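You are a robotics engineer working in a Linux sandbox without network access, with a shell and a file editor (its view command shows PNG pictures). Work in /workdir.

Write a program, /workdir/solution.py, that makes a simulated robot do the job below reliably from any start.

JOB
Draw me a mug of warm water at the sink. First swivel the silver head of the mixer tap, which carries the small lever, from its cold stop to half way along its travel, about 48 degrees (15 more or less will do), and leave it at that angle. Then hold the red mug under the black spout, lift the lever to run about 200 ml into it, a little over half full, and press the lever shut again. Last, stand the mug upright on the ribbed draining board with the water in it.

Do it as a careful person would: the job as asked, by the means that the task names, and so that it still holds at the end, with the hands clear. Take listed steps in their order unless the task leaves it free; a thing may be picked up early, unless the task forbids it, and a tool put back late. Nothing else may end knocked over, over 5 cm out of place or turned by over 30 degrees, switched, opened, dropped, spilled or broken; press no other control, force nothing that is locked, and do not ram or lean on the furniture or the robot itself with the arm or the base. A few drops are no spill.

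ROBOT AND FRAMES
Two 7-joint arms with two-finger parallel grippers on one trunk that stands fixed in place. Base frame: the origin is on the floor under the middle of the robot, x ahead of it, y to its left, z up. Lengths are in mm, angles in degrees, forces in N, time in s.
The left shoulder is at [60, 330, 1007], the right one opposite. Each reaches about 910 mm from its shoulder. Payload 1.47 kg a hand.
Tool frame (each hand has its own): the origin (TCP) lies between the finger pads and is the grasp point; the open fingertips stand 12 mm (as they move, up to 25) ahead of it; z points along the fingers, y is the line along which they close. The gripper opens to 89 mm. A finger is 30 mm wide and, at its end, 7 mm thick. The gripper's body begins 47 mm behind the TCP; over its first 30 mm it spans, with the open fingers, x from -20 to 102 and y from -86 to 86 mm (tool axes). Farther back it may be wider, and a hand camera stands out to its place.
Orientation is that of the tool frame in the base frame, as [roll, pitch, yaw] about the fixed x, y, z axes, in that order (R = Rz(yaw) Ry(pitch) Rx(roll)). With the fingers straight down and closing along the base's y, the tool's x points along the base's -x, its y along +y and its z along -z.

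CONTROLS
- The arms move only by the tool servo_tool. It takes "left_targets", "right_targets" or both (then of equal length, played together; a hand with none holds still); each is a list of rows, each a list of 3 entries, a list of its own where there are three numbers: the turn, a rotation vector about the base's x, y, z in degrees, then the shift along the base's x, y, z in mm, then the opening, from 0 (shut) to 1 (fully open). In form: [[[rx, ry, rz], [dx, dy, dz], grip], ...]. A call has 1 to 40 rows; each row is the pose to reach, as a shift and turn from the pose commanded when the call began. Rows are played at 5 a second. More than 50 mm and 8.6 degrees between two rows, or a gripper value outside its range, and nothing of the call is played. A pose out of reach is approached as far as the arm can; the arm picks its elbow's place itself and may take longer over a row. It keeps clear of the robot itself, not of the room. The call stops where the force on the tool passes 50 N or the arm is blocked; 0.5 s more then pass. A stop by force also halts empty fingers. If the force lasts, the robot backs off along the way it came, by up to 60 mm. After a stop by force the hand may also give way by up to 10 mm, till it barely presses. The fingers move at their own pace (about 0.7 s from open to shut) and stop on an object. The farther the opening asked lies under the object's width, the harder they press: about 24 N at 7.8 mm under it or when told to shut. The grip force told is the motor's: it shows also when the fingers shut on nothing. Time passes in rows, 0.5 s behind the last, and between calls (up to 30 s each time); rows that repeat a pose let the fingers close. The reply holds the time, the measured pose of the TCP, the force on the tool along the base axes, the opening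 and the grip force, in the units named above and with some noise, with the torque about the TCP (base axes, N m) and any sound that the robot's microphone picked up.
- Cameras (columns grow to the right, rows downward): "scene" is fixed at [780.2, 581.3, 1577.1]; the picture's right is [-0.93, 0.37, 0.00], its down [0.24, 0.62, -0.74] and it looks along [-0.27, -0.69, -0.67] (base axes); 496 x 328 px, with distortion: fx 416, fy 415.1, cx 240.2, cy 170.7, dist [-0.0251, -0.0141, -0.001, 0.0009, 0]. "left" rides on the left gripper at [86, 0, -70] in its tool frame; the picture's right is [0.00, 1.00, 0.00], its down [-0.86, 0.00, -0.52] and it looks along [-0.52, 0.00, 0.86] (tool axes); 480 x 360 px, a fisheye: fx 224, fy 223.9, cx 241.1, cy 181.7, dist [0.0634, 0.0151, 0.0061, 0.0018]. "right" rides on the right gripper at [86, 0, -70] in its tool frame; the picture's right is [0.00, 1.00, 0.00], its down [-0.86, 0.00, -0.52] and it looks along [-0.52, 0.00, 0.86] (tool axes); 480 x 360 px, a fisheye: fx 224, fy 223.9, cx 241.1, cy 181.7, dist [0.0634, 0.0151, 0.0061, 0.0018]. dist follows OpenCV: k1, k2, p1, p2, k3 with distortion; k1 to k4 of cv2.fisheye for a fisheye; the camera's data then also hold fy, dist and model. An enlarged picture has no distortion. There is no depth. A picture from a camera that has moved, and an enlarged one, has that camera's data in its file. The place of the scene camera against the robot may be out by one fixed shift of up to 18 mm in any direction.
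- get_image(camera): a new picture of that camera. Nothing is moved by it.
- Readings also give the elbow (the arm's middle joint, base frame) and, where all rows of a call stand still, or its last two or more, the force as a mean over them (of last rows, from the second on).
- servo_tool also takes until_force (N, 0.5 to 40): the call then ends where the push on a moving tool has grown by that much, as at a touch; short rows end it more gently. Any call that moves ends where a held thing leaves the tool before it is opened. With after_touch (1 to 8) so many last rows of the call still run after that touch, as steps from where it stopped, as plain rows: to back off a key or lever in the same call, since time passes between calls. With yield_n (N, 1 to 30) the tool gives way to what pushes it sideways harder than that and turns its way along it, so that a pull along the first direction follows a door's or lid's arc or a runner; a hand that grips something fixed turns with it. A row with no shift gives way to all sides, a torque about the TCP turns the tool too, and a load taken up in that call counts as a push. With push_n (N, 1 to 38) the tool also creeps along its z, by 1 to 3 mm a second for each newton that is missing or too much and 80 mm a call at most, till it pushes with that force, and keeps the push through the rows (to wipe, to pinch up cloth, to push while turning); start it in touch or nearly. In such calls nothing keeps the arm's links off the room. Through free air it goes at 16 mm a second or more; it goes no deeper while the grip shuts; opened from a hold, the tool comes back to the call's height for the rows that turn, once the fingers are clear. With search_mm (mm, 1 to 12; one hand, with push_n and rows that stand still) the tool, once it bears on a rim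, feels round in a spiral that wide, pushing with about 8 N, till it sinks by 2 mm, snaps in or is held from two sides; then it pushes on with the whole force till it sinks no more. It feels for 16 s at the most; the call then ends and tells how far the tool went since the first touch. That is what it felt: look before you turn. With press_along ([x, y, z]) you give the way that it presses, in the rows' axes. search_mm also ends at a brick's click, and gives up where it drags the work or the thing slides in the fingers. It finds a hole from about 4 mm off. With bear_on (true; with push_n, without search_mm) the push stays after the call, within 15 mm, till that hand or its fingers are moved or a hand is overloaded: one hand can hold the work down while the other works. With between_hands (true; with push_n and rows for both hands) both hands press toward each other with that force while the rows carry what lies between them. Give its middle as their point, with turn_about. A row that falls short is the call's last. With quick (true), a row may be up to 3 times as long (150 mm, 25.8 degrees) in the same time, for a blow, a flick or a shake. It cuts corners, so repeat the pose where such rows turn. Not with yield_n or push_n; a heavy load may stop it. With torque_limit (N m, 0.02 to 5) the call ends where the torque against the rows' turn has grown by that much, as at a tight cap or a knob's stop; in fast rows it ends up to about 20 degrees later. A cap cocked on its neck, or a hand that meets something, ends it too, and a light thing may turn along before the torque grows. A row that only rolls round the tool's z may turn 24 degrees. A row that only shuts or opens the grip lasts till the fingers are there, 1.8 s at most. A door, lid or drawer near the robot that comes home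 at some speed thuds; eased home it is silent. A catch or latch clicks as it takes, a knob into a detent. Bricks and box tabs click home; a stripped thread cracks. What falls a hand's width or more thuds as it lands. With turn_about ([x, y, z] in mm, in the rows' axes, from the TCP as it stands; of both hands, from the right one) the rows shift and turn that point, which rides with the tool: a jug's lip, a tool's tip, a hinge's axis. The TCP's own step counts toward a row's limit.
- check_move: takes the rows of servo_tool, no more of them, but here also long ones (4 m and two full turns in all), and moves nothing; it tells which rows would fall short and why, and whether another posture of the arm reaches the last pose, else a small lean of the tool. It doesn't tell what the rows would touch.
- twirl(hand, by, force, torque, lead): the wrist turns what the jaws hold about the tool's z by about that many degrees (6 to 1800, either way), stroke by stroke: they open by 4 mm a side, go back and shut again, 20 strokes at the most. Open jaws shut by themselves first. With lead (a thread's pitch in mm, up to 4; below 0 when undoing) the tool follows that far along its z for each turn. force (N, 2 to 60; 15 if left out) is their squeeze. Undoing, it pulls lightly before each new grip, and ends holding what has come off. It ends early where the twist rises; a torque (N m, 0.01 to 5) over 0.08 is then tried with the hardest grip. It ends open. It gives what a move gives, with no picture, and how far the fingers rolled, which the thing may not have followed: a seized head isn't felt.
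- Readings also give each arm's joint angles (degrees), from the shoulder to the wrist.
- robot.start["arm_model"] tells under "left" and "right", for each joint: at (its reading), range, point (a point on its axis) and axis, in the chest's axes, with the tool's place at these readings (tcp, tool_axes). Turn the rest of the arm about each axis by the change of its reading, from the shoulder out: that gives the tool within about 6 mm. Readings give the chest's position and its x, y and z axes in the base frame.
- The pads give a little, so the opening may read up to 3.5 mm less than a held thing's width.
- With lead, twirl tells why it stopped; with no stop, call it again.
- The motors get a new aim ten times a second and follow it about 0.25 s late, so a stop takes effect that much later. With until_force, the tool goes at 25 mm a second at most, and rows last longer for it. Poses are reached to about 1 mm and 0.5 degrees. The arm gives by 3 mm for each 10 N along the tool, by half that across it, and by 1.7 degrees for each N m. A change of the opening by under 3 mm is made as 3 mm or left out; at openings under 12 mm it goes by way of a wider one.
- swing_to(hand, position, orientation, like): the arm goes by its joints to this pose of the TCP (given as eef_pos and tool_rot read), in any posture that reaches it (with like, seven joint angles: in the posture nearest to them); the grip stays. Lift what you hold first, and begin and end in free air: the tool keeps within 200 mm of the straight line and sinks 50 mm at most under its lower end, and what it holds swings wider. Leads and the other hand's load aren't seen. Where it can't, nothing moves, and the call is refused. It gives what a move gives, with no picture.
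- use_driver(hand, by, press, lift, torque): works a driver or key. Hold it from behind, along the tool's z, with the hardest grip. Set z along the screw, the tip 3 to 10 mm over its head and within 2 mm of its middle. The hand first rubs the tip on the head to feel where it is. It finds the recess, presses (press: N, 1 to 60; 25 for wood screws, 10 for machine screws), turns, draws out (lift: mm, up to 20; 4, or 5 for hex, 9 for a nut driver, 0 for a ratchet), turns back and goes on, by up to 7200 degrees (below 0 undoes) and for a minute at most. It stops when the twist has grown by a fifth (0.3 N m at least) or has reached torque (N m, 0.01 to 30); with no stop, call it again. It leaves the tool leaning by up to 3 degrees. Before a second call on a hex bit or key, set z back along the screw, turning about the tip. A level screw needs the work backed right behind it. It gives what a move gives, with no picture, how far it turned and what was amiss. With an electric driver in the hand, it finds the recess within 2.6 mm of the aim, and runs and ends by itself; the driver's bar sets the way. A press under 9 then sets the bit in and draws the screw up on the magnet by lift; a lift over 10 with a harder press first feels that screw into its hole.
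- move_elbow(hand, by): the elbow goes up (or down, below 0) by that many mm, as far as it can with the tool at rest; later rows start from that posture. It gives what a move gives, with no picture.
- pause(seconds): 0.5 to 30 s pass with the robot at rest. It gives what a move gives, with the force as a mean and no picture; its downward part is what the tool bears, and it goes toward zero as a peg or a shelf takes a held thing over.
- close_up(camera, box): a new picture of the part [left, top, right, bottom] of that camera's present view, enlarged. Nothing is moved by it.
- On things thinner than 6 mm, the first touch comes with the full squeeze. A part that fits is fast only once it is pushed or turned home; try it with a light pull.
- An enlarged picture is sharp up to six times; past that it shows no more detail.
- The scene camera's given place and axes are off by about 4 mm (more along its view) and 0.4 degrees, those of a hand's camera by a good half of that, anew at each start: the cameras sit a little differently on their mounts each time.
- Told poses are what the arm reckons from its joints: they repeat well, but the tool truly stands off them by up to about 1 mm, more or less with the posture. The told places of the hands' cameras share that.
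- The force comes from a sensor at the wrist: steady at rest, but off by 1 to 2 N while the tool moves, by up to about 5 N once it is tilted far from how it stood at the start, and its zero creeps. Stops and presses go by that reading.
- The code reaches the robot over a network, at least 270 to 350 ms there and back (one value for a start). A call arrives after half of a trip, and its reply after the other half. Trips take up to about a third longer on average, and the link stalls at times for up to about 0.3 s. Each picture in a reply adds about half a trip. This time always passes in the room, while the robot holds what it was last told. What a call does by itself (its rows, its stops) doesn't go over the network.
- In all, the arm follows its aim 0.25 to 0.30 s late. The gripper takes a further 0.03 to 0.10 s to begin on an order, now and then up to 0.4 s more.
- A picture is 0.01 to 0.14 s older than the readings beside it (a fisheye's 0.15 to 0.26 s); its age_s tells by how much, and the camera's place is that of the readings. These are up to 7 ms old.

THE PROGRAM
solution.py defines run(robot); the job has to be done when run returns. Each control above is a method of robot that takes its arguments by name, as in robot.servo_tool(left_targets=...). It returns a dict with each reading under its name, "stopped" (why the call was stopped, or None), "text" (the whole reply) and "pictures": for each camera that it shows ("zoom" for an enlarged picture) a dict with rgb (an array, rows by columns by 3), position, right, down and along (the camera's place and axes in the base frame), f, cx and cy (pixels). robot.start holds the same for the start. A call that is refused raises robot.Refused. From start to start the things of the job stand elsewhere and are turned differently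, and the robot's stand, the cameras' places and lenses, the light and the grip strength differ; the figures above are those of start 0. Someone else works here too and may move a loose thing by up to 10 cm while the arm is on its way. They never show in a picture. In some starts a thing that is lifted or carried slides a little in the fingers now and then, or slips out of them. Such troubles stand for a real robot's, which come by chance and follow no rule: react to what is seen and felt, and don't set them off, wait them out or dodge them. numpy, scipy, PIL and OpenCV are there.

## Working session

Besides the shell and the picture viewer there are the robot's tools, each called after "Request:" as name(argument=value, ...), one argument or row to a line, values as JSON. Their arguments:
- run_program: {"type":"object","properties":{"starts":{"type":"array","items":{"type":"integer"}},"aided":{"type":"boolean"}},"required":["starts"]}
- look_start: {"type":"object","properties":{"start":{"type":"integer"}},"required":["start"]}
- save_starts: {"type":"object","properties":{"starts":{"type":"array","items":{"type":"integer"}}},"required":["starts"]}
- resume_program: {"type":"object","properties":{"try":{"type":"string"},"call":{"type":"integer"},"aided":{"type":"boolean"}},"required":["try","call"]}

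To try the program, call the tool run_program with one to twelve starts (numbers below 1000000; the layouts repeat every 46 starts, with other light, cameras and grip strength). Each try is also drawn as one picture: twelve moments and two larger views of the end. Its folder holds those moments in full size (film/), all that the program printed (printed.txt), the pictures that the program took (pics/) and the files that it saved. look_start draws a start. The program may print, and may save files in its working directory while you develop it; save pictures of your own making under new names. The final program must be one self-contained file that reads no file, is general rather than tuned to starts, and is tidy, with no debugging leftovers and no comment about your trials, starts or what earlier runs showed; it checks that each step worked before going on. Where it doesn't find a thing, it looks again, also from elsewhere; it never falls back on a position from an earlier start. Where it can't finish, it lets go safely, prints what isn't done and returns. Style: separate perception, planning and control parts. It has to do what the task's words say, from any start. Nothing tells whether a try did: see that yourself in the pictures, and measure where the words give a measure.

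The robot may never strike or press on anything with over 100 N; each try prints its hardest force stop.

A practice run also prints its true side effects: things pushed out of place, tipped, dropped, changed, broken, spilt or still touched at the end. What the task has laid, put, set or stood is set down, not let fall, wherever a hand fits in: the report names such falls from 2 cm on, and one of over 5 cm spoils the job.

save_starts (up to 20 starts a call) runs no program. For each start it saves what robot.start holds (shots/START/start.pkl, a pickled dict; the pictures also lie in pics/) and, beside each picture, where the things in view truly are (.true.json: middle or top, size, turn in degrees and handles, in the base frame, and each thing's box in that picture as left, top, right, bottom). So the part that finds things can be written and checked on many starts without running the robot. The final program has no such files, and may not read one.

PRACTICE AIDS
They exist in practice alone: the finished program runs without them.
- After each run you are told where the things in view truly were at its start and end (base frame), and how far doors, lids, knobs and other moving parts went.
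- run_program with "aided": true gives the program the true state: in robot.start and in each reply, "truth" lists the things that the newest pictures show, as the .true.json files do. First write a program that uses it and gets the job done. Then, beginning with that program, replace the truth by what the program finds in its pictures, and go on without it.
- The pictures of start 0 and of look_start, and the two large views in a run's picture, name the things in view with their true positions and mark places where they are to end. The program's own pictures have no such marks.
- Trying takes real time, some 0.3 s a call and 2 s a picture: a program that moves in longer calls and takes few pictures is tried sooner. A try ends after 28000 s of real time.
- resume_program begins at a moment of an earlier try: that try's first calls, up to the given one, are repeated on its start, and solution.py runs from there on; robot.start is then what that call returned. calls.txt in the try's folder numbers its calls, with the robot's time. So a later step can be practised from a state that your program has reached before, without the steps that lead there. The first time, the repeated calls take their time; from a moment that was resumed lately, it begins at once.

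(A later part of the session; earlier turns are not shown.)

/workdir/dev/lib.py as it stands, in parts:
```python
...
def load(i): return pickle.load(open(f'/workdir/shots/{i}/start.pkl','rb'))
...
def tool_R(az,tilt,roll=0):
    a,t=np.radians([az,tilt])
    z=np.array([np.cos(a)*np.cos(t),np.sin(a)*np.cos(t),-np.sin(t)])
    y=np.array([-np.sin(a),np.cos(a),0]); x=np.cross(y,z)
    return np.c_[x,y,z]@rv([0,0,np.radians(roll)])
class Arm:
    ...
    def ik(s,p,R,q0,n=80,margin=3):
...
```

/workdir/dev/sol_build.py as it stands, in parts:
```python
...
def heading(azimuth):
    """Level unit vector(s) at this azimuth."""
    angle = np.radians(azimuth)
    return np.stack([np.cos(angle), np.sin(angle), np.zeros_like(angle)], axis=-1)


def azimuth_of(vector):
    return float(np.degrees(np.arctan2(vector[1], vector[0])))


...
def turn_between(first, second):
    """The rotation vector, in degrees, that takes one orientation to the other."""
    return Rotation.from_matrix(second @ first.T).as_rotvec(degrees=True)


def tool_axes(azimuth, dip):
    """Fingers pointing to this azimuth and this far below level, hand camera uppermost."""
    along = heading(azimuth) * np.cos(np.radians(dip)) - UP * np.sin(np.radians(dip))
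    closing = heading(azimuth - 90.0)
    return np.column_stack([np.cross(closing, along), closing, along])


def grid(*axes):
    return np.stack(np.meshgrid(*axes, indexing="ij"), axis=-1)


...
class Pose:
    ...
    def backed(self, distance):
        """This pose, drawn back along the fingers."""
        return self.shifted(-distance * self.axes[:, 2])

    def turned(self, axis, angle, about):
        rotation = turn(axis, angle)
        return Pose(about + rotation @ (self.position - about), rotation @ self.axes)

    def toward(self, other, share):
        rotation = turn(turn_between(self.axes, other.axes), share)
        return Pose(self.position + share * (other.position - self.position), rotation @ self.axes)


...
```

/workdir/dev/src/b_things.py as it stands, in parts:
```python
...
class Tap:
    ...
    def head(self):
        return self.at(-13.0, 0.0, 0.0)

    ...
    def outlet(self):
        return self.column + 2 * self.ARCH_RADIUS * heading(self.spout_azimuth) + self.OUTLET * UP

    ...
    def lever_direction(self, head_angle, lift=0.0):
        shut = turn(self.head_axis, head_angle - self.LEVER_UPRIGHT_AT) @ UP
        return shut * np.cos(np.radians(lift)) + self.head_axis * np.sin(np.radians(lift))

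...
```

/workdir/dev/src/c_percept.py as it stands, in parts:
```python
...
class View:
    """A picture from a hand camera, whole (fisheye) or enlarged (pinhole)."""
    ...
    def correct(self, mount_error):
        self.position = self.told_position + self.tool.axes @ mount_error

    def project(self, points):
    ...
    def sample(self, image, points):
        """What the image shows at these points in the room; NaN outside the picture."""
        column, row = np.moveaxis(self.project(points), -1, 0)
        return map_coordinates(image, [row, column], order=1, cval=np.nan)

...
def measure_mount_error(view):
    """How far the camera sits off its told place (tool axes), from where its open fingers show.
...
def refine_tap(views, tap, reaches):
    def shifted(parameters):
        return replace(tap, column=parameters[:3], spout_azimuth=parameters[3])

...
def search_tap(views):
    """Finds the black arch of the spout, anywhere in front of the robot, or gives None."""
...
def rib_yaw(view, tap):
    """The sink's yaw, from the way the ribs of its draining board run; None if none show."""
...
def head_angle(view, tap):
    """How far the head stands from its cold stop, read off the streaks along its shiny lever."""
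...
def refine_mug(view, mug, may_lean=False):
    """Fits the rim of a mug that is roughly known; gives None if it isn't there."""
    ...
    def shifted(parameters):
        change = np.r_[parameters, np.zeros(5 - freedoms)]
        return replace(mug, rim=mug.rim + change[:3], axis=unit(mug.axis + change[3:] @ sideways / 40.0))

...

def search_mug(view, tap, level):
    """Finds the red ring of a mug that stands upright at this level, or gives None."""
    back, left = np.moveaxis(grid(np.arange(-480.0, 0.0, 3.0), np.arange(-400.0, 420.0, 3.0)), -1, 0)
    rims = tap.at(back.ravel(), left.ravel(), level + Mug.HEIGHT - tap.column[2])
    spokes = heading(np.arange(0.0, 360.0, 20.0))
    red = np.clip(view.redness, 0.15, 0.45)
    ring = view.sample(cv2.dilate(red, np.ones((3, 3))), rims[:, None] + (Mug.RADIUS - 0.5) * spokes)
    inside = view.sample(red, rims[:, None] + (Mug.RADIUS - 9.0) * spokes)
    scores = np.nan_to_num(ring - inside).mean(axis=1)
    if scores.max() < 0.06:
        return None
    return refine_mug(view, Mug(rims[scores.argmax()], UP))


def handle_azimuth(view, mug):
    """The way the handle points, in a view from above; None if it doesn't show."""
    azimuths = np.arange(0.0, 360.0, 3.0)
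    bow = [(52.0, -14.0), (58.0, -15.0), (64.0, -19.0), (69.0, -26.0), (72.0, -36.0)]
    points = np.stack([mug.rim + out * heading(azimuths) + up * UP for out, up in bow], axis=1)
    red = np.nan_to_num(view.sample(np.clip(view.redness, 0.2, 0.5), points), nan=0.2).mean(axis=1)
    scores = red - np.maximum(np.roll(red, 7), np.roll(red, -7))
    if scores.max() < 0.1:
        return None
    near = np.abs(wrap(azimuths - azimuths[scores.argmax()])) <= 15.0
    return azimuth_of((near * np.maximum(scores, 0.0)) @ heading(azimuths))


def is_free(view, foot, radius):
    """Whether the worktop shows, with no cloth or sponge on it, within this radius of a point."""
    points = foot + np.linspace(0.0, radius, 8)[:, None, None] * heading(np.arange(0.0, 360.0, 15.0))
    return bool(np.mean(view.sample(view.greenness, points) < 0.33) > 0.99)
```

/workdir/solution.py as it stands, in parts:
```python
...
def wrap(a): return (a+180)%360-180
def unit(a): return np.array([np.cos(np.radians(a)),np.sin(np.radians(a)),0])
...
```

View /workdir/view/a.png

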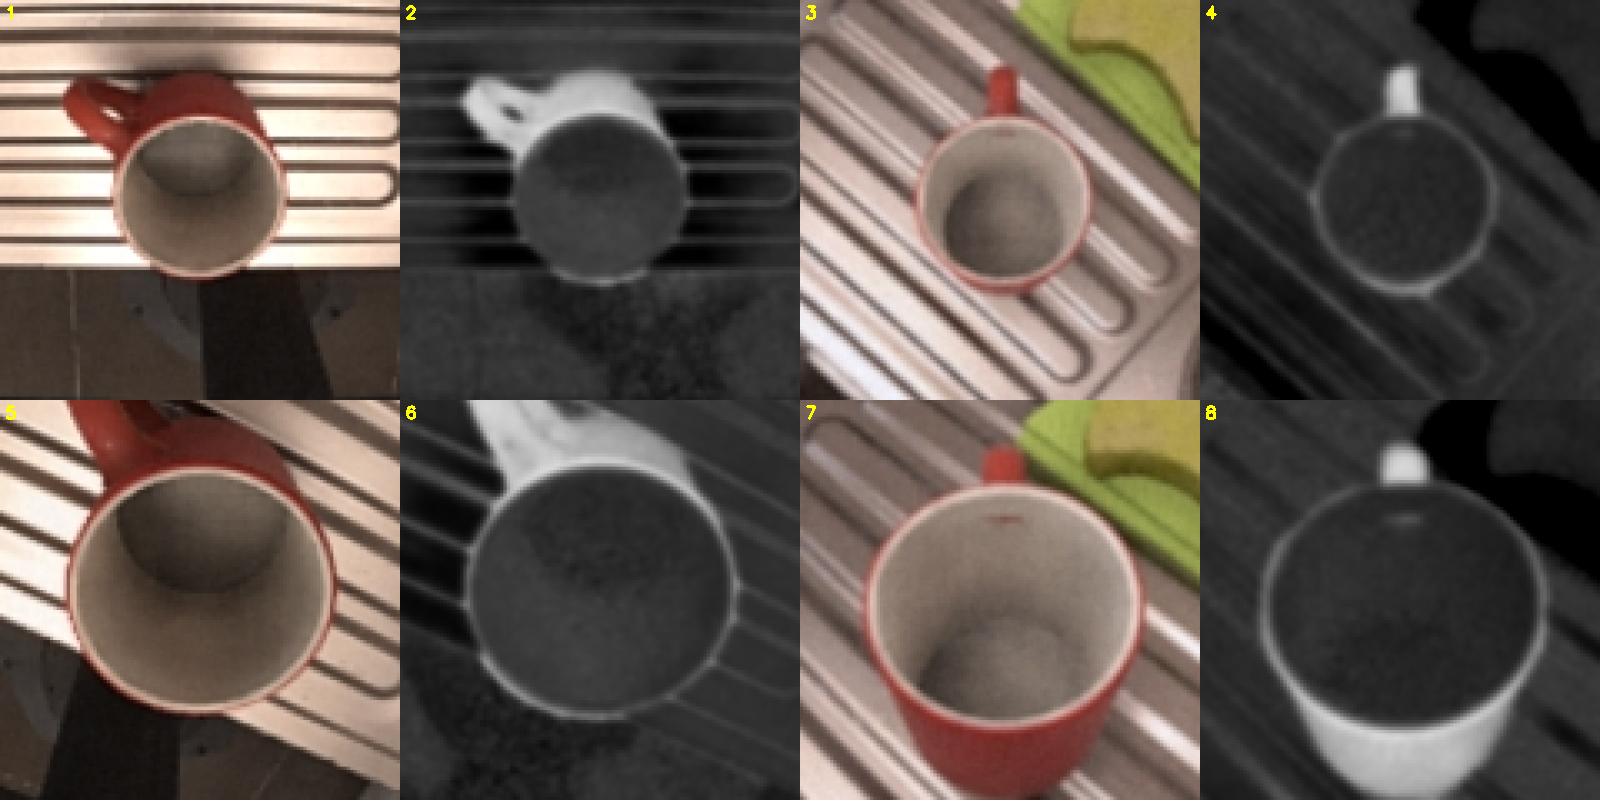

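```bash
cd /workdir/dev; python - <<'EOF'
from lib import *
np.set_printoptions(suppress=True,precision=0)
st=load(0); A=Arm(st,'left')
for p,R,seeds in [([540,300,1250],tool_R(-25,28,180),[[5,-25,0,120,0,20,0]]),([500,100,1230],tool_R(0,20,180),[[10,0,20,110,-95,45,90],[0,-30,25,130,-55,25,70]]),
   ([470,200,1340],tool_R(-15,15,180),[[15,-30,0,110,0,20,0]]),([500,0,1300],tool_R(-10,30,180),[[25,-20,10,110,-60,40,60]])]:
    for s in seeds: print(p,A.ik(np.array(p,float),R,s,200))
for kx in(708,858):
  for ky in(-11,-111):
    K=np.array([kx,ky,926.]); print(K,A.ik(K+[-185,165,135],tool_R(0,27,180),[0,-10,25,120,-75,28,88],200),A.ik(K+[-390,185,254],tool_R(0,75,180),[25,-10,0,100,0,80,20],200))
EOF
python - <<'EOF'
s=open('/workdir/dev/src/c_percept.py').read()
a=s.index('def search_mug'); b=s.index('def handle_azimuth')
s=s[:a]+'''def red_patch(view, tap):
    """The middle of the biggest red patch on the sink unit or beside it, or None."""
    back, left = np.moveaxis(grid(np.arange(-520.0, -10.0, 2.0), np.arange(-430.0, 470.0, 2.0)), -1, 0)
    points = tap.at(back, left, tap.WORKTOP + 60.0)
    red = (view.sample(view.redness, points) > 0.36) & (view.sample(view.greenness, points) < 0.3)
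    red = cv2.morphologyEx(red.astype(np.uint8), cv2.MORPH_OPEN, np.ones((3, 3)))
    count, labels, stats, _ = cv2.connectedComponentsWithStats(red)
    if count < 2 or stats[1:, cv2.CC_STAT_AREA].max() < 30:
        return None
    return points[labels == 1 + stats[1:, cv2.CC_STAT_AREA].argmax()].mean(axis=0)


def search_mug(view, near, level):
    """Finds the rim of a mug that stands upright at this level near a point, or gives None."""
    steps = np.arange(-130.0, 130.0, 2.0)
    rims = grid(near[0] + steps, near[1] + steps, [level + Mug.HEIGHT]).reshape(-1, 3)
    spokes = heading(np.arange(0.0, 360.0, 15.0))
    red = np.clip(view.redness, 0.0, 0.4)
    ring = np.max([view.sample(red, rims[:, None] + radius * spokes) for radius in (38.0, 39.5, 41.0)], axis=0)
    lining = view.sample(red, rims[:, None] + 33.0 * spokes)
    scores = np.clip(np.nan_to_num(ring - lining), -0.15, 0.15).mean(axis=1)
    return refine_mug(view, Mug(rims[scores.argmax()], UP))


'''+s[b:]
open('/workdir/dev/src/c_percept.py','w').write(s)
EOF
cat > src/d_plan.py <<'EOF'


# ======================================================================================
# Planning
# ======================================================================================

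WARM = 48.0                 # the head's angle from its cold stop
WATER = 200.0               # ml
SHOULDERS = {"left": np.array([60.0, 330.0, 0.0]), "right": np.array([60.0, -330.0, 0.0])}


def station(position, azimuth, dip, posture):
    """A pose in free air, with the joint angles in which the arm is to take it."""
    return Pose(np.array(position, float), tool_axes(azimuth, dip)), posture


RIGHT_REST = station((370, -290, 1300), 8, 90, (8, -14, 0, 73, 0, 121, 0))
LEFT_REST = station((480, 500, 1250), 20, 60, (-20, -22, 0, 103, 0, 68, 0))
TAP_LOOKOUTS = (
    (station((540, 300, 1250), -25, 28, (25, -35, -18, 130, 20, 25, -40)),
     station((500, 100, 1230), 0, 20, (8, -31, 20, 130, -54, 25, 70))),
    (station((470, 200, 1340), -15, 15, (18, -38, 0, 123, -8, 20, 10)),
     station((500, 0, 1300), -10, 30, (25, -16, 12, 107, -50, 38, 60))))


def bearing(side, point):
    """The azimuth of a point from a shoulder."""
    return azimuth_of(point - SHOULDERS[side])


def reach(side, point):
    return float(np.linalg.norm((point - SHOULDERS[side])[:2]))


def beside_tap(tap):
    """Over the board, clear of the spout, with a slanting view of the head."""
    return station(tap.at(-185.0, 165.0, 135.0), tap.yaw, 27, (0, -10, 25, 120, -75, 28, 88))


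def way_to_head(tap):
    """From beside the tap to just before the head, passing the nozzle at a distance."""
    axes = tool_axes(tap.yaw, 27)
    return Pose(tap.at(-140.0, 55.0, 95.0), axes), Pose(tap.at(-75.0, 12.0, 32.0), axes)


def head_swivel(tap, angle):
    """The grip on the head, and then the poses that take it from this angle to warm.

    The fingers start rolled a little toward cold, which keeps the hand off the spout all along.
    """
    roll = np.clip(angle - 18.0, -18.0, 30.0)
    level = Pose(tap.head, tool_axes(tap.yaw, 27)).backed(19.0)
    return [level.turned(tap.head_axis, roll + share * (WARM + 0.5 - angle), tap.head)
            for share in np.linspace(0.0, 1.0, 9)]


def lever_grip(tap, head_angle, lift):
    """The fingers point the same way at any lift; they only roll to keep flat on the lever."""
    lever = tap.lever_direction(head_angle, lift)
    along = tool_axes(tap.yaw - 5.0, 25)[:, 2]
    closing = unit(np.cross(along, lever))
    axes = np.column_stack([np.cross(closing, along), closing, along])
    return Pose(tap.lever_pivot + 64.0 * lever, axes).backed(12.0)


def board_lookouts(tap):
    for back, left, up in ((-390.0, 185.0, 254.0), (-370.0, 60.0, 330.0), (-340.0, 290.0, 290.0)):
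        position = tap.at(back, left, up)
        swing = -bearing("left", position)
        yield station(position, tap.yaw, 75, (swing, -10, 0, 100, 0, 80, swing))


def standing_places(tap):
    """Spots on the ribs of the draining board, those that suit the right arm first."""
    spots = [(back, left) for back in (-340.0, -365.0) for left in np.arange(120.0, 256.0, 15.0)]

    def awkwardness(spot):
        return abs(reach("right", tap.at(*spot, 0.0)) - 620.0) + abs(spot[0] + 340.0)

    return [tap.at(*spot, tap.WORKTOP) for spot in sorted(spots, key=awkwardness)]


def suits_side_grip(mug):
    """The right hand needs the mug at arm's length, with the handle pointing away from it."""
    return (530.0 < reach("right", mug.rim) < 720.0 and 35.0 < bearing("right", mug.rim) < 65.0
            and abs(wrap(mug.handle - bearing("right", mug.rim))) < 35.0)


def top_grip_azimuth(mug, twist):
    """For a grip from above that misses the handle and leaves the wrist room for this twist."""
    def strain(option):
        offset, half_turn = option
        roll = wrap(mug.handle + half_turn + offset - bearing("left", mug.rim))
        return max(abs(roll), abs(roll + twist)) + 0.5 * abs(offset)

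    options = [(offset, half_turn) for offset in (-30, -15, 0, 15, 30) for half_turn in (0, 180)]
    return mug.handle + sum(min(options, key=strain))


def top_grip(rim, azimuth):
    return Pose(rim - 22.0 * UP, tool_axes(azimuth, 90))


def side_grip(rim):
    return Pose(rim - 30.0 * UP, tool_axes(bearing("right", rim), 22)).backed(6.0)


def side_stations(rim):
    """The two stations by which the right arm unfolds from its rest to just above the mug."""
    swing = bearing("right", rim)
    above = side_grip(rim).backed(60.0).shifted(90.0 * UP)
    return (station(SHOULDERS["right"] + 500.0 * heading(swing) + 1200.0 * UP, swing, 70,
                    (swing, -8, 0, 94, 0, 74, 0)),
            (above, (swing, -5, 0, 150, 0, -34, 0)))


def carrying(rim, hold):
    """The right hand's pose that has the mug's rim at this point; hold is the rim in tool axes."""
    axes = tool_axes(bearing("right", rim), 22)
    return Pose(rim - axes @ hold, axes)


def way_to_spout(tap):
    """Places of the rim: high enough to pass over the sponge, then beside and under the outlet."""
    ahead = heading(bearing("right", tap.outlet))
    under = tap.outlet - 20.0 * UP - 7.0 * ahead
    beside = under - 12.0 * ahead + 85.0 * np.cross(UP, ahead)
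    return np.r_[beside[:2], tap.worktop + Mug.HEIGHT + 45.0], beside, under
EOF
cat > src/e_control.py <<'EOF'


# ======================================================================================
# Control
# ======================================================================================

class Failed(Exception):
    """A step of the job can't be done."""


class MugLost(Exception):
    """The mug is no longer in the fingers."""


class Hand:
    """One arm, with its gripper and its camera."""
    FULL_GAP = 89.0
    ROW_TIME = 0.2
    MM_PER_DEGREE = 5.8     # so that a step that is short enough also turns little enough

    def __init__(self, robot, side):
        self.robot, self.side = robot, side
        self.reply = robot.start
        self.aim = self.pose
        self.opening = min(self.gap, self.FULL_GAP)
        self.mount_error = None

    def call(self, control, **arguments):
        try:
            return getattr(self.robot, control)(**arguments)
        except self.robot.Refused as refusal:
            raise Failed(f"the {self.side} arm's {control} was refused: {refusal}") from None

    @property
    def pose(self):
        axes = Rotation.from_euler("xyz", self.reply[f"{self.side}_tool_rot"], degrees=True).as_matrix()
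        return Pose(np.array(self.reply[f"{self.side}_eef_pos"], float), axes)

    @property
    def gap(self):
        return self.reply[f"{self.side}_finger_gap"]

    def check_arrival(self):
        off = np.linalg.norm(self.pose.position - self.aim.position)
        askew = np.linalg.norm(turn_between(self.pose.axes, self.aim.axes))
        if self.reply["stopped"] or off > 10.0 or askew > 6.0:
            self.aim = self.pose
            raise Failed(f"the {self.side} hand didn't get there ({self.reply['stopped'] or 'it fell short'})")

    def swing(self, pose, posture):
        orientation = Rotation.from_matrix(pose.axes).as_euler("xyz", degrees=True)
        self.reply = self.call("swing_to", hand=self.side, position=pose.position.tolist(),
                               orientation=orientation.tolist(), like=[float(joint) for joint in posture])
        self.aim = pose
        self.check_arrival()

    def play(self, poses, openings, **options):
        """One row for each pose. Tells whether the rows were stopped."""
        rows = [[turn_between(self.aim.axes, pose.axes).tolist(), (pose.position - self.aim.position).tolist(),
                 float(opening) / self.FULL_GAP] for pose, opening in zip(poses, openings)]
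        self.reply = self.call("servo_tool", **{f"{self.side}_targets": rows}, **options)
        self.aim = self.pose if self.reply["stopped"] else poses[-1]
        return bool(self.reply["stopped"])

    def steps_along(self, poses, step):
        """Poses at most a step apart through these poses, easing in and out."""
        corners = [self.aim, *poses]
        lengths = [max(np.linalg.norm(after.position - before.position), 1e-3,
                       self.MM_PER_DEGREE * np.linalg.norm(turn_between(before.axes, after.axes)))
                   for before, after in zip(corners, corners[1:])]
        count = int(np.ceil(sum(lengths) / step)) + 2
        pace = np.minimum(np.minimum(np.arange(1, count + 1), np.arange(count, 0, -1)), 3)
        progress = np.interp(np.cumsum(pace) / pace.sum() * sum(lengths),
                             np.r_[0.0, np.cumsum(lengths)], np.arange(len(corners)))
        legs = np.minimum(progress.astype(int), len(poses) - 1)
        return [corners[leg].toward(corners[leg + 1], done - leg) for leg, done in zip(legs, progress)]

    def move(self, *poses, step=45.0, opening=None, delay=0.0):
        self.opening = self.opening if opening is None else opening
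        steps = [self.aim] * round(delay / self.ROW_TIME) + self.steps_along(poses, step)
        for first in range(0, len(steps), 40):
            self.play(steps[first:first + 40], [self.opening] * 40)
            self.check_arrival()

    def feel_toward(self, pose, force, step=5.0):
        """Moves slowly, and tells whether it met something on the way."""
        count = int(np.clip(np.ceil(np.linalg.norm(pose.position - self.aim.position) / step), 1, 40))
        steps = [self.aim.toward(pose, (index + 1) / count) for index in range(count)]
        touched = self.play(steps, [self.opening] * count, until_force=force)
        if not touched:
            self.check_arrival()
        return touched

    def grip(self, *openings):
        """Takes the fingers through these openings, and gives the gap that they end at."""
        self.opening = openings[-1]
        if self.play([self.aim] * len(openings), openings):
            self.play([self.aim], [self.opening])
        return self.gap

    def weigh(self, seconds=0.5):
        """The downward force on the tool, up to an offset that holds while the tool is at rest."""
        self.reply = self.call("pause", seconds=seconds)
        return -self.reply[f"{self.side}_mean force"][2]

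    def view_of(self, picture):
        return View(picture, self.pose, np.zeros(3) if self.mount_error is None else self.mount_error)

    def look(self):
        """A picture. The first that shows the open fingers well also sets the camera's true place."""
        picture = self.call("get_image", camera=self.side)["pictures"][self.side]
        if self.mount_error is None and self.gap > self.FULL_GAP - 0.6:
            self.mount_error = measure_mount_error(self.view_of(picture))
        return self.view_of(picture)

    def enlarge(self, view, point, radius):
        """A close-up of what lies within this radius of a point in the present view."""
        half = view.focal[0] * np.arctan2(radius, np.linalg.norm(point - view.position))
        half = np.clip(half, 30.0, view.size.min() / 2)
        middle = np.clip(view.project(point), half, view.size - half)
        box = [int(edge) for edge in (*(middle - half), *(middle + half))]
        return self.view_of(self.call("close_up", camera=self.side, box=box)["pictures"]["zoom"])
EOF
cat > src/f_job.py <<'EOF'


# ======================================================================================
# The job
# ======================================================================================

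class Job:
    NEWTONS_PER_ML = 0.00981
    SHUTTING_LAG = 1.9      # seconds of flow between the last weighing and the shut tap

    def __init__(self, robot):
        self.left, self.right = Hand(robot, "left"), Hand(robot, "right")
        self.tap = None
        self.head_angle = None
        self.place = None   # the free spot of the board where the mug is to stand
        self.hold = None    # the mug's rim in the right hand's axes, while that hand has it
        self.water = 0.0
        self.to_do = ["swivel the head to warm", "run the water into the mug", "stand the mug on the board"]

    def do(self):
        self.right.swing(*RIGHT_REST)
        self.find_tap()
        self.set_head()
        self.to_do.pop(0)
        self.take_mug()
        self.carry_to_spout()
        self.draw_water()
        self.to_do.pop(0)
        self.stand_mug()
        self.to_do.pop(0)

    # ---- the tap

    def find_tap(self):
        """Finds the tap from afar, then measures it from close by. Ends before its head."""
        left, views = self.left, []
        for lookouts in TAP_LOOKOUTS:
            for lookout in lookouts:
                left.swing(*lookout)
                views.append(left.look())
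            tap = search_tap(views)
            if tap:
                break
        else:
            raise Failed("the tap wasn't found")
        left.move(beside_tap(tap)[0], opening=left.FULL_GAP)
        whole = left.look()
        close = left.enlarge(whole, tap.at(10.0, -10.0, 45.0), 75.0)
        yaw = rib_yaw(whole, tap) or rib_yaw(views[-1], tap)
        if yaw is None:
            raise Failed("the ribs of the draining board weren't found")
        left.move(*way_to_head(tap), opening=64.0)
        front = left.look()
        views += [whole, close, front]
        if left.mount_error is not None:
            for view in views:
                view.correct(left.mount_error)
        self.tap = refine_tap(views, replace(tap, yaw=yaw), (5.0, 3.0, 2.0))
        if self.tap is None:
            raise Failed("the tap looks different from close by")
        self.head_angle = head_angle(close, self.tap)
        print(f"Tap's head at {self.tap.head.round(1)}, yaw {yaw}, angle {self.head_angle}", left.mount_error)

    def read_head(self):
        """Looks at the lever from beside the tap, and if need be from nearer. Ends beside the tap."""
        left, tap = self.left, self.tap
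        passing, _ = way_to_head(tap)
        beside, _ = beside_tap(tap)
        left.move(passing, beside)
        for pose in (beside, passing, beside.shifted(70.0 * heading(tap.yaw + 90.0))):
            if pose is not beside:
                left.move(pose)
            angle = head_angle(left.enlarge(left.look(), tap.at(-9.0, 0.0, 45.0), 75.0), tap)
            if angle is not None:
                return angle
        raise Failed("the tap's lever can't be made out")

    def set_head(self):
        left, tap = self.left, self.tap
        _, before = way_to_head(tap)
        for attempt in range(4):
            if attempt or self.head_angle is None:
                self.head_angle = self.read_head()
                print(f"The head stands at {self.head_angle:.0f} degrees.")
                if abs(self.head_angle - WARM) < 7.0:
                    return
                left.move(*way_to_head(tap), opening=64.0)
            grip, *swivel = head_swivel(tap, self.head_angle)
            left.move(grip.backed(30.0), step=30.0)
            if not left.feel_toward(grip, 8.0):
                gap = left.grip(*(tap.HEAD_WIDTH + np.array([10.0, 6.5, 3.0, -0.5, -4.0, -10.0])))
                if abs(gap - tap.HEAD_WIDTH) < 4.0:
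                    left.move(*swivel, step=25.0)
                left.grip(62.0)
            left.move(left.aim.backed(33.0), before, step=35.0)
        raise Failed("the head didn't come to stand at warm")

    # ---- the mug

    def spot_mug(self, hand, view=None):
        """The upright mug as this hand's camera sees it from where it is, or None."""
        view = view or hand.look()
        patch = red_patch(view, self.tap)
        if patch is None:
            return None
        close = hand.enlarge(view, patch, 115.0)
        mug = search_mug(close, patch, self.tap.worktop)
        if mug is None or abs(mug.rim[2] - Mug.HEIGHT - self.tap.worktop) > 15.0:
            return None
        return replace(mug, handle=handle_azimuth(close, mug))

    def survey_board(self):
        """Finds the mug and a free spot for it, from above."""
        for lookout in board_lookouts(self.tap):
            self.left.swing(*lookout)
            view = self.left.look()
            mug = self.spot_mug(self.left, view)
            free = [place for place in standing_places(self.tap) if is_free(view, place, 70.0)]
            if mug and mug.handle is not None and free:
                self.place = free[0]
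                print("mug", mug, "place", self.place)
                return mug
        raise Failed("the mug, or a free spot for it, wasn't found")

    def close_in(self, hand, mug, grip_at, distance):
        """Brings the open fingers round the mug. Tells whether it then stands between them."""
        for _ in range(3):
            hand.move(grip_at(mug.rim).backed(distance), opening=hand.FULL_GAP)
            seen = self.spot_mug(hand)
            if seen is None or np.linalg.norm((seen.rim - mug.rim)[:2]) > 15.0:
                return False
            mug = replace(mug, rim=np.r_[seen.rim[:2], self.tap.worktop + Mug.HEIGHT])
            grip = grip_at(mug.rim)
            hand.move(grip.backed(distance - 12.0))
            touched = hand.feel_toward(grip, 5.0)
            seen = refine_mug(hand.look(), mug)
            print("close in", hand.side, mug.rim, touched, seen)
            if not touched and seen and np.linalg.norm((seen.rim - mug.rim)[:2]) < 6.0:
                return True
            hand.move(hand.aim.backed(distance), step=25.0)
        return False

    @staticmethod
    def has_mug(hand):
        return abs(hand.gap - 2 * Mug.RADIUS) < 5.0

    def present_mug(self, mug):
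        """The left hand stands the mug on the free spot, with its handle away from the right arm."""
        left = self.left
        goal = self.place + Mug.HEIGHT * UP
        twist = wrap(bearing("right", goal) - mug.handle)
        azimuth = top_grip_azimuth(mug, twist)
        if self.close_in(left, mug, lambda rim: top_grip(rim, azimuth), 67.0):
            left.grip(0.0)
            if self.has_mug(left):
                start, lift = left.aim, 14.0 * UP
                left.move(start.shifted(lift), step=8.0)
                end = top_grip(goal, azimuth + twist)
                left.move(*(Pose(start.toward(end, share).position + lift, tool_axes(azimuth + share * twist, 90))
                            for share in np.linspace(0.0, 1.0, 5)[1:]), step=40.0)
                left.feel_toward(end.shifted(-8.0 * UP), 4.0, step=3.0)
            left.grip(left.FULL_GAP)
            left.move(left.aim.backed(80.0), step=25.0)

    def grip_from_side(self, mug):
        """The right hand takes the mug, or goes back to its rest. Tells which."""
        right = self.right
        midway, above = side_stations(mug.rim)
        right.swing(*midway)
        right.swing(*above)
        for _ in range(3):
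            mug = self.spot_mug(right)
            if mug is None or mug.handle is None or not suits_side_grip(mug):
                break
            if self.close_in(right, mug, side_grip, 70.0):
                right.grip(0.0)
                if self.has_mug(right):
                    self.hold = right.pose.axes.T @ (mug.rim - right.pose.position)
                    return True
                right.grip(right.FULL_GAP)
                right.move(right.aim.backed(70.0), step=25.0)
            right.move(above[0])
        right.swing(*midway)
        right.swing(*RIGHT_REST)
        return False

    def take_mug(self):
        for _ in range(8):
            mug = self.survey_board()
            if not suits_side_grip(mug):
                self.present_mug(mug)
                continue
            self.left.swing(*LEFT_REST)
            if self.grip_from_side(mug):
                return
        raise Failed("the mug couldn't be picked up")

    def check_hold(self):
        """Sees how the mug sits in the right hand now."""
        right = self.right
        pose = right.pose
        mug = refine_mug(right.look(), Mug(pose.position + pose.axes @ self.hold, UP), may_lean=True)
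        print("hold", right.gap, mug and (pose.axes.T @ (mug.rim - pose.position), mug.lean))
        if not self.has_mug(right) or mug is None:
            raise Failed("the mug has left the fingers")
        self.hold = pose.axes.T @ (mug.rim - pose.position)

    def carry(self, *rims):
        self.right.move(*(carrying(rim, self.hold) for rim in rims), step=24.0)
        self.check_hold()

    def carry_to_spout(self):
        high, beside, under = way_to_spout(self.tap)
        pose = self.right.pose
        self.carry(np.r_[(pose.position + pose.axes @ self.hold)[:2], high[2]])
        self.carry(high, beside)
        self.carry(under)

    def stand_mug(self):
        right = self.right
        high, beside, _ = way_to_spout(self.tap)
        rim = self.place + Mug.HEIGHT * UP
        self.carry(beside)
        self.carry(high, np.r_[rim[:2], high[2]], rim + 12.0 * UP)
        if not right.feel_toward(carrying(rim - 10.0 * UP, self.hold), 4.0, step=2.5):
            raise Failed("the mug met no board to stand on")
        right.grip(right.FULL_GAP)
        self.hold = None
        midway, above = side_stations(rim)
        right.move(right.aim.backed(70.0), above[0], step=25.0)
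        mug = self.spot_mug(right)
        if mug is None or np.linalg.norm(mug.rim - rim) > 25.0:
            raise Failed("the mug doesn't stand where it was set down")
        right.swing(*midway)

    # ---- the water

    def work_lever(self, lift, delay=0.0):
        self.left.move(lever_grip(self.tap, self.head_angle, lift), step=20.0, delay=delay)

    def run_water(self, empty):
        """Lifts the lever, and presses it shut as the water in the mug comes up to the measure."""
        lift, delay, readings = 12.0, 0.0, []
        try:
            self.work_lever(lift)
            for _ in range(30):
                self.water = (self.right.weigh() - empty) / self.NEWTONS_PER_ML
                readings.append((self.right.reply["time"], self.water))
                print("water", readings[-1])
                if not self.has_mug(self.right) or not -30.0 < self.water < WATER:
                    break
                if len(readings) < 2:
                    continue
                flow = np.polyfit(*np.transpose(readings[-4:]), 1)[0]
                if flow < 8.0:
                    if lift > 20.0:
                        raise Failed("no water reaches the mug")
                    lift, readings = lift + 2.5, []
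                    self.work_lever(lift)
                    continue
                time_left = (WATER - self.water) / flow - self.SHUTTING_LAG
                if time_left < 2.0:
                    delay = max(time_left, 0.0)
                    break
        finally:
            self.work_lever(-5.0, delay)
        self.water = (self.right.weigh(1.0) - empty) / self.NEWTONS_PER_ML

    def draw_water(self):
        left, right, tap = self.left, self.right, self.tap
        passing, _ = way_to_head(tap)
        grip = lever_grip(tap, self.head_angle, 0.0)
        before = grip.backed(45.0).shifted(6.0 * heading(tap.yaw + 90.0))
        left.swing(*beside_tap(tap))
        left.move(passing.shifted(25.0 * UP), before, opening=36.0)
        try:
            if left.feel_toward(grip, 8.0) or not 5.0 < left.grip(0.0) < 15.0:
                raise Failed("the fingers missed the lever")
            self.check_hold()
            self.run_water(right.weigh(1.0))
            print(f"{self.water:.0f} ml have run into the mug.")
        finally:
            left.grip(36.0)
            left.move(before, passing.shifted(25.0 * UP), beside_tap(tap)[0])
            left.swing(*LEFT_REST)
        first = right.weigh()
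        print("after", right.weigh(1.0) - first)


def run(robot):
    job = Job(robot)
    try:
        job.do()
    except Failed as failure:
        print(f"Stopped: {failure}. Not done: {'; '.join(job.to_do)}.")
EOF
cat > tail_dev.py <<'EOF'


import pickle,traceback
class Spy:
    def __init__(s,robot):
        s.r=robot; s.start=robot.start; s.Refused=robot.Refused; s.last=dict(robot.start); s.views=[]; s.n=0
        s.T={t['name']:t for t in robot.start.get('truth',[])}
    def __getattr__(s,name):
        def f(**k):
            r=getattr(s.r,name)(**k); s.n+=1
            now={t['name']:t for t in r.get('truth',[])}; s.T.update(now)
            if 'left_eef_pos' in r and name not in('get_image','close_up'):
                s.last=r; hs=[h for h in('left','right') if h+'_targets' in k or k.get('hand')==h] or ['right']
                for h in hs: print('  #%d %s %s t%.1f'%(s.n,name[:5],h[0],r['time']),r[h+'_eef_pos'],'F',r.get(h+'_mean force',r[h+'_force']),'gap',r[h+'_finger_gap'],'q',np.round(r[h+'_joint angles']).astype(int).tolist(),r['stopped'] or '',' '.join(l for l in r['text'].split('\n') if 'sound' in l.lower() or 'hear' in l.lower()))
            else:
                cam=k['camera'] if name=='get_image' else 'zoom'; c=dict(r['pictures'][cam]); rgb=c.pop('rgb')
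                s.views.append(('%d%s'%(s.n,k['camera'][0]+('z' if cam=='zoom' else '')),c,cv2.imencode('.png',rgb[:,:,::-1])[1],dict(s.T),{a:b for a,b in s.last.items() if a not in('pictures','text','truth','arm_model')}))
                m=now.get('mug')
                if cam!='zoom': print('  #%d pic %s'%(s.n,cam),{n[4:9]:now[n].get('now') for n in now if n.startswith('tap')},m and ('mug',(np.array(m['centre'])-19*heading(float(m['yaw']))).round(0)[:2].tolist(),m['foot_top_z'],m['yaw'],m['tilt']))
            return r
        return f
_run=run
def run(robot):
    np.set_printoptions(suppress=True,precision=1); spy=Spy(robot)
    try: _run(spy)
    except Exception: traceback.print_exc(); print(traceback.format_exc())
    pickle.dump(spy.views,open('views.pkl','wb'))
EOF
cat > build.sh <<'EOF'
#!/bin/bash
cd /workdir/dev; cat src/*.py > ../solution.py; [ "$1" = dev ] && cat tail_dev.py >> ../solution.py; python -m py_compile ../solution.py && wc -l ../solution.py; rm -rf ../__pycache__
EOF
chmod +x build.sh; ./build.sh dev
```

```text
[540, 300, 1250] (array([ 29., -36., -24., 130.,  15.,  26., -34.]), 0)
[500, 100, 1230] (array([ 16., -30.,  15., 130., -60.,  28.,  75.]), 0)
[500, 100, 1230] (array([  4., -33.,  24., 132., -51.,  23.,  70.]), 0)
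[470, 200, 1340] (array([ 14., -45.,   3., 135.,  -1.,  15.,   3.]), 0)
[500, 0, 1300] (array([ 33., -15.,  10., 105., -40.,  44.,  52.]), 0)
[708. -11. 926.] (array([ -4., -24.,  22., 142., -91.,  10., 107.]), 0) (array([ 27., -41.,   7., 120.,  -4.,  88.,  32.]), 0)
[ 708. -111.  926.] (array([  4., -14.,  32., 133., -82.,  27., 106.]), 0) (array([ 31., -28.,  15., 111.,  -4.,  86.,  44.]), 0)
[858. -11. 926.] (array([ -6.,   6.,  21., 115., -99.,  15., 105.]), 0) (array([ 24., -17.,   0., 103.,  -6.,  80.,  24.]), 0)
[ 858. -111.  926.] (array([  0.,  13.,  30., 107., -93.,  29., 101.]), 0) (array([28., -7.,  8., 93., -8., 81., 36.]), 0)
978 ../solution.py
```

```bash
cd /workdir; ls; ls dev dev/src; cat dev/build.sh; cat dev/src/a_head.py dev/src/b_things.py
```

```text
dev
pics
runs
shots
solution.py
start0
view
dev:
aided1.py
build.sh
calib1.py
calib2.py
common.py
lib.py
mont.py
plansim.py
plansim2.py
plansim3.py
sim.py
sol_build.py
src
tail_dev.py
tp.py
views.py

dev/src:
a_head.py
b_things.py
c_percept.py
d_plan.py
e_control.py
f_job.py
#!/bin/bash
cd /workdir/dev; cat src/*.py > ../solution.py; [ "$1" = dev ] && cat tail_dev.py >> ../solution.py; python -m py_compile ../solution.py && wc -l ../solution.py; rm -rf ../__pycache__
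"""Draws a mug of warm water at the sink.

The left hand swivels the head of the tap and works its lever. The right hand holds the mug
under the spout and weighs the water as it runs in. Lengths are in mm, angles in degrees,
forces in N, all in the robot's base frame.
"""
from dataclasses import dataclass, replace

import cv2
import numpy as np
from scipy.ndimage import map_coordinates
from scipy.optimize import least_squares
from scipy.spatial.transform import Rotation


# ======================================================================================
# Geometry
# ======================================================================================

UP = np.array([0.0, 0.0, 1.0])


def wrap(angle):
    return (angle + 180.0) % 360.0 - 180.0


def unit(vectors):
    return vectors / np.linalg.norm(vectors, axis=-1, keepdims=True)


def heading(azimuth):
    """Level unit vector(s) at this azimuth."""
    angle = np.radians(azimuth)
    return np.stack([np.cos(angle), np.sin(angle), np.zeros_like(angle)], axis=-1)


def azimuth_of(vector):
    return float(np.degrees(np.arctan2(vector[1], vector[0])))


def turn(axis, angle):
    return Rotation.from_rotvec(np.asarray(axis, float) * angle, degrees=True).as_matrix()


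def turn_between(first, second):
    """The rotation vector, in degrees, that takes one orientation to the other."""
    return Rotation.from_matrix(second @ first.T).as_rotvec(degrees=True)


def tool_axes(azimuth, dip):
    """Fingers pointing to this azimuth and this far below level, hand camera uppermost."""
    along = heading(azimuth) * np.cos(np.radians(dip)) - UP * np.sin(np.radians(dip))
    closing = heading(azimuth - 90.0)
    return np.column_stack([np.cross(closing, along), closing, along])


def grid(*axes):
    return np.stack(np.meshgrid(*axes, indexing="ij"), axis=-1)


@dataclass(frozen=True)
class Pose:
    position: np.ndarray
    axes: np.ndarray

    def shifted(self, shift):
        return Pose(self.position + shift, self.axes)

    def backed(self, distance):
        """This pose, drawn back along the fingers."""
        return self.shifted(-distance * self.axes[:, 2])

    def turned(self, axis, angle, about):
        rotation = turn(axis, angle)
        return Pose(about + rotation @ (self.position - about), rotation @ self.axes)

    def toward(self, other, share):
        rotation = turn(turn_between(self.axes, other.axes), share)
        return Pose(self.position + share * (other.position - self.position), rotation @ self.axes)


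# ======================================================================================
# The things of the job: their shapes are known, their places are measured
# ======================================================================================

@dataclass(frozen=True)
class Tap:
    """The mixer tap, and with it the sink unit that it is built into."""
    column: np.ndarray      # the point of the upright column's axis that is level with the head
    yaw: float              # azimuth from the front of the sink to its back
    spout_azimuth: float    # azimuth from the column to the nozzle

    SPOUT_AT_REST = -152.8  # from the yaw
    TUBE_RADIUS = 9.7
    ARCH_RADIUS = 108.3
    ARCH_CENTRE = 159.7     # heights are counted from the head's axis
    TUBE_FOOT = 67.8
    TUBE_END = 134.3
    OUTLET = 52.0
    WORKTOP = -66.0
    HEAD_WIDTH = 42.0
    LEVER_RADIUS = 4.0
    LEVER_LENGTH = 82.0
    LEVER_UPRIGHT_AT = 50.0  # the head's angle from its cold stop at which the lever is upright

    def at(self, back, left, up):
        """Base-frame point(s) from offsets to the root of the head, along the sink's axes."""
        offset = np.stack(np.broadcast_arrays(back - 35.0, left + 0.5, up), axis=-1)
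        return self.column + offset @ turn(UP, self.yaw).T

    @property
    def head_axis(self):
        """Turning about this axis takes the head from cold to hot."""
        return -heading(self.yaw)

    @property
    def head(self):
        return self.at(-13.0, 0.0, 0.0)

    @property
    def lever_pivot(self):
        return self.at(-9.0, 0.0, 0.0)

    @property
    def outlet(self):
        return self.column + 2 * self.ARCH_RADIUS * heading(self.spout_azimuth) + self.OUTLET * UP

    @property
    def worktop(self):
        return self.column[2] + self.WORKTOP

    def lever_direction(self, head_angle, lift=0.0):
        shut = turn(self.head_axis, head_angle - self.LEVER_UPRIGHT_AT) @ UP
        return shut * np.cos(np.radians(lift)) + self.head_axis * np.sin(np.radians(lift))

    def tube(self):
        """Points along the middle of the black tube, from its foot to the nozzle."""
        bend = np.linspace(0.0, np.pi, 34)
        rise = np.linspace(self.TUBE_FOOT + 8, self.ARCH_CENTRE - 8, 12)
        drop = np.linspace(self.ARCH_CENTRE - 8, self.TUBE_END + 8, 2)
        out = self.ARCH_RADIUS * np.r_[0 * rise, 1 - np.cos(bend), 0 * drop + 2]
        height = np.r_[rise, self.ARCH_CENTRE + self.ARCH_RADIUS * np.sin(bend), drop]
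        return self.column + np.outer(out, heading(self.spout_azimuth)) + np.outer(height, UP)


@dataclass(frozen=True)
class Mug:
    rim: np.ndarray         # the middle of the opening
    axis: np.ndarray        # from the foot to the rim
    handle: float = 0.0     # azimuth of the handle

    RADIUS = 39.0
    HEIGHT = 95.0
    LINING_RADIUS = 38.1    # where the white lining meets the red glaze on the rim
    HANDLE_REACH = 77.0

    @property
    def lean(self):
        return float(np.degrees(np.arccos(np.clip(self.axis[2], -1.0, 1.0))))

    def spokes(self, count):
        """Unit vectors from the axis outward, all round."""
        first = unit(np.cross(self.axis, UP if self.lean > 45.0 else heading(90.0)))
        angle = np.linspace(0.0, 2 * np.pi, count, endpoint=False)
        return np.outer(np.cos(angle), first) + np.outer(np.sin(angle), np.cross(self.axis, first))
```

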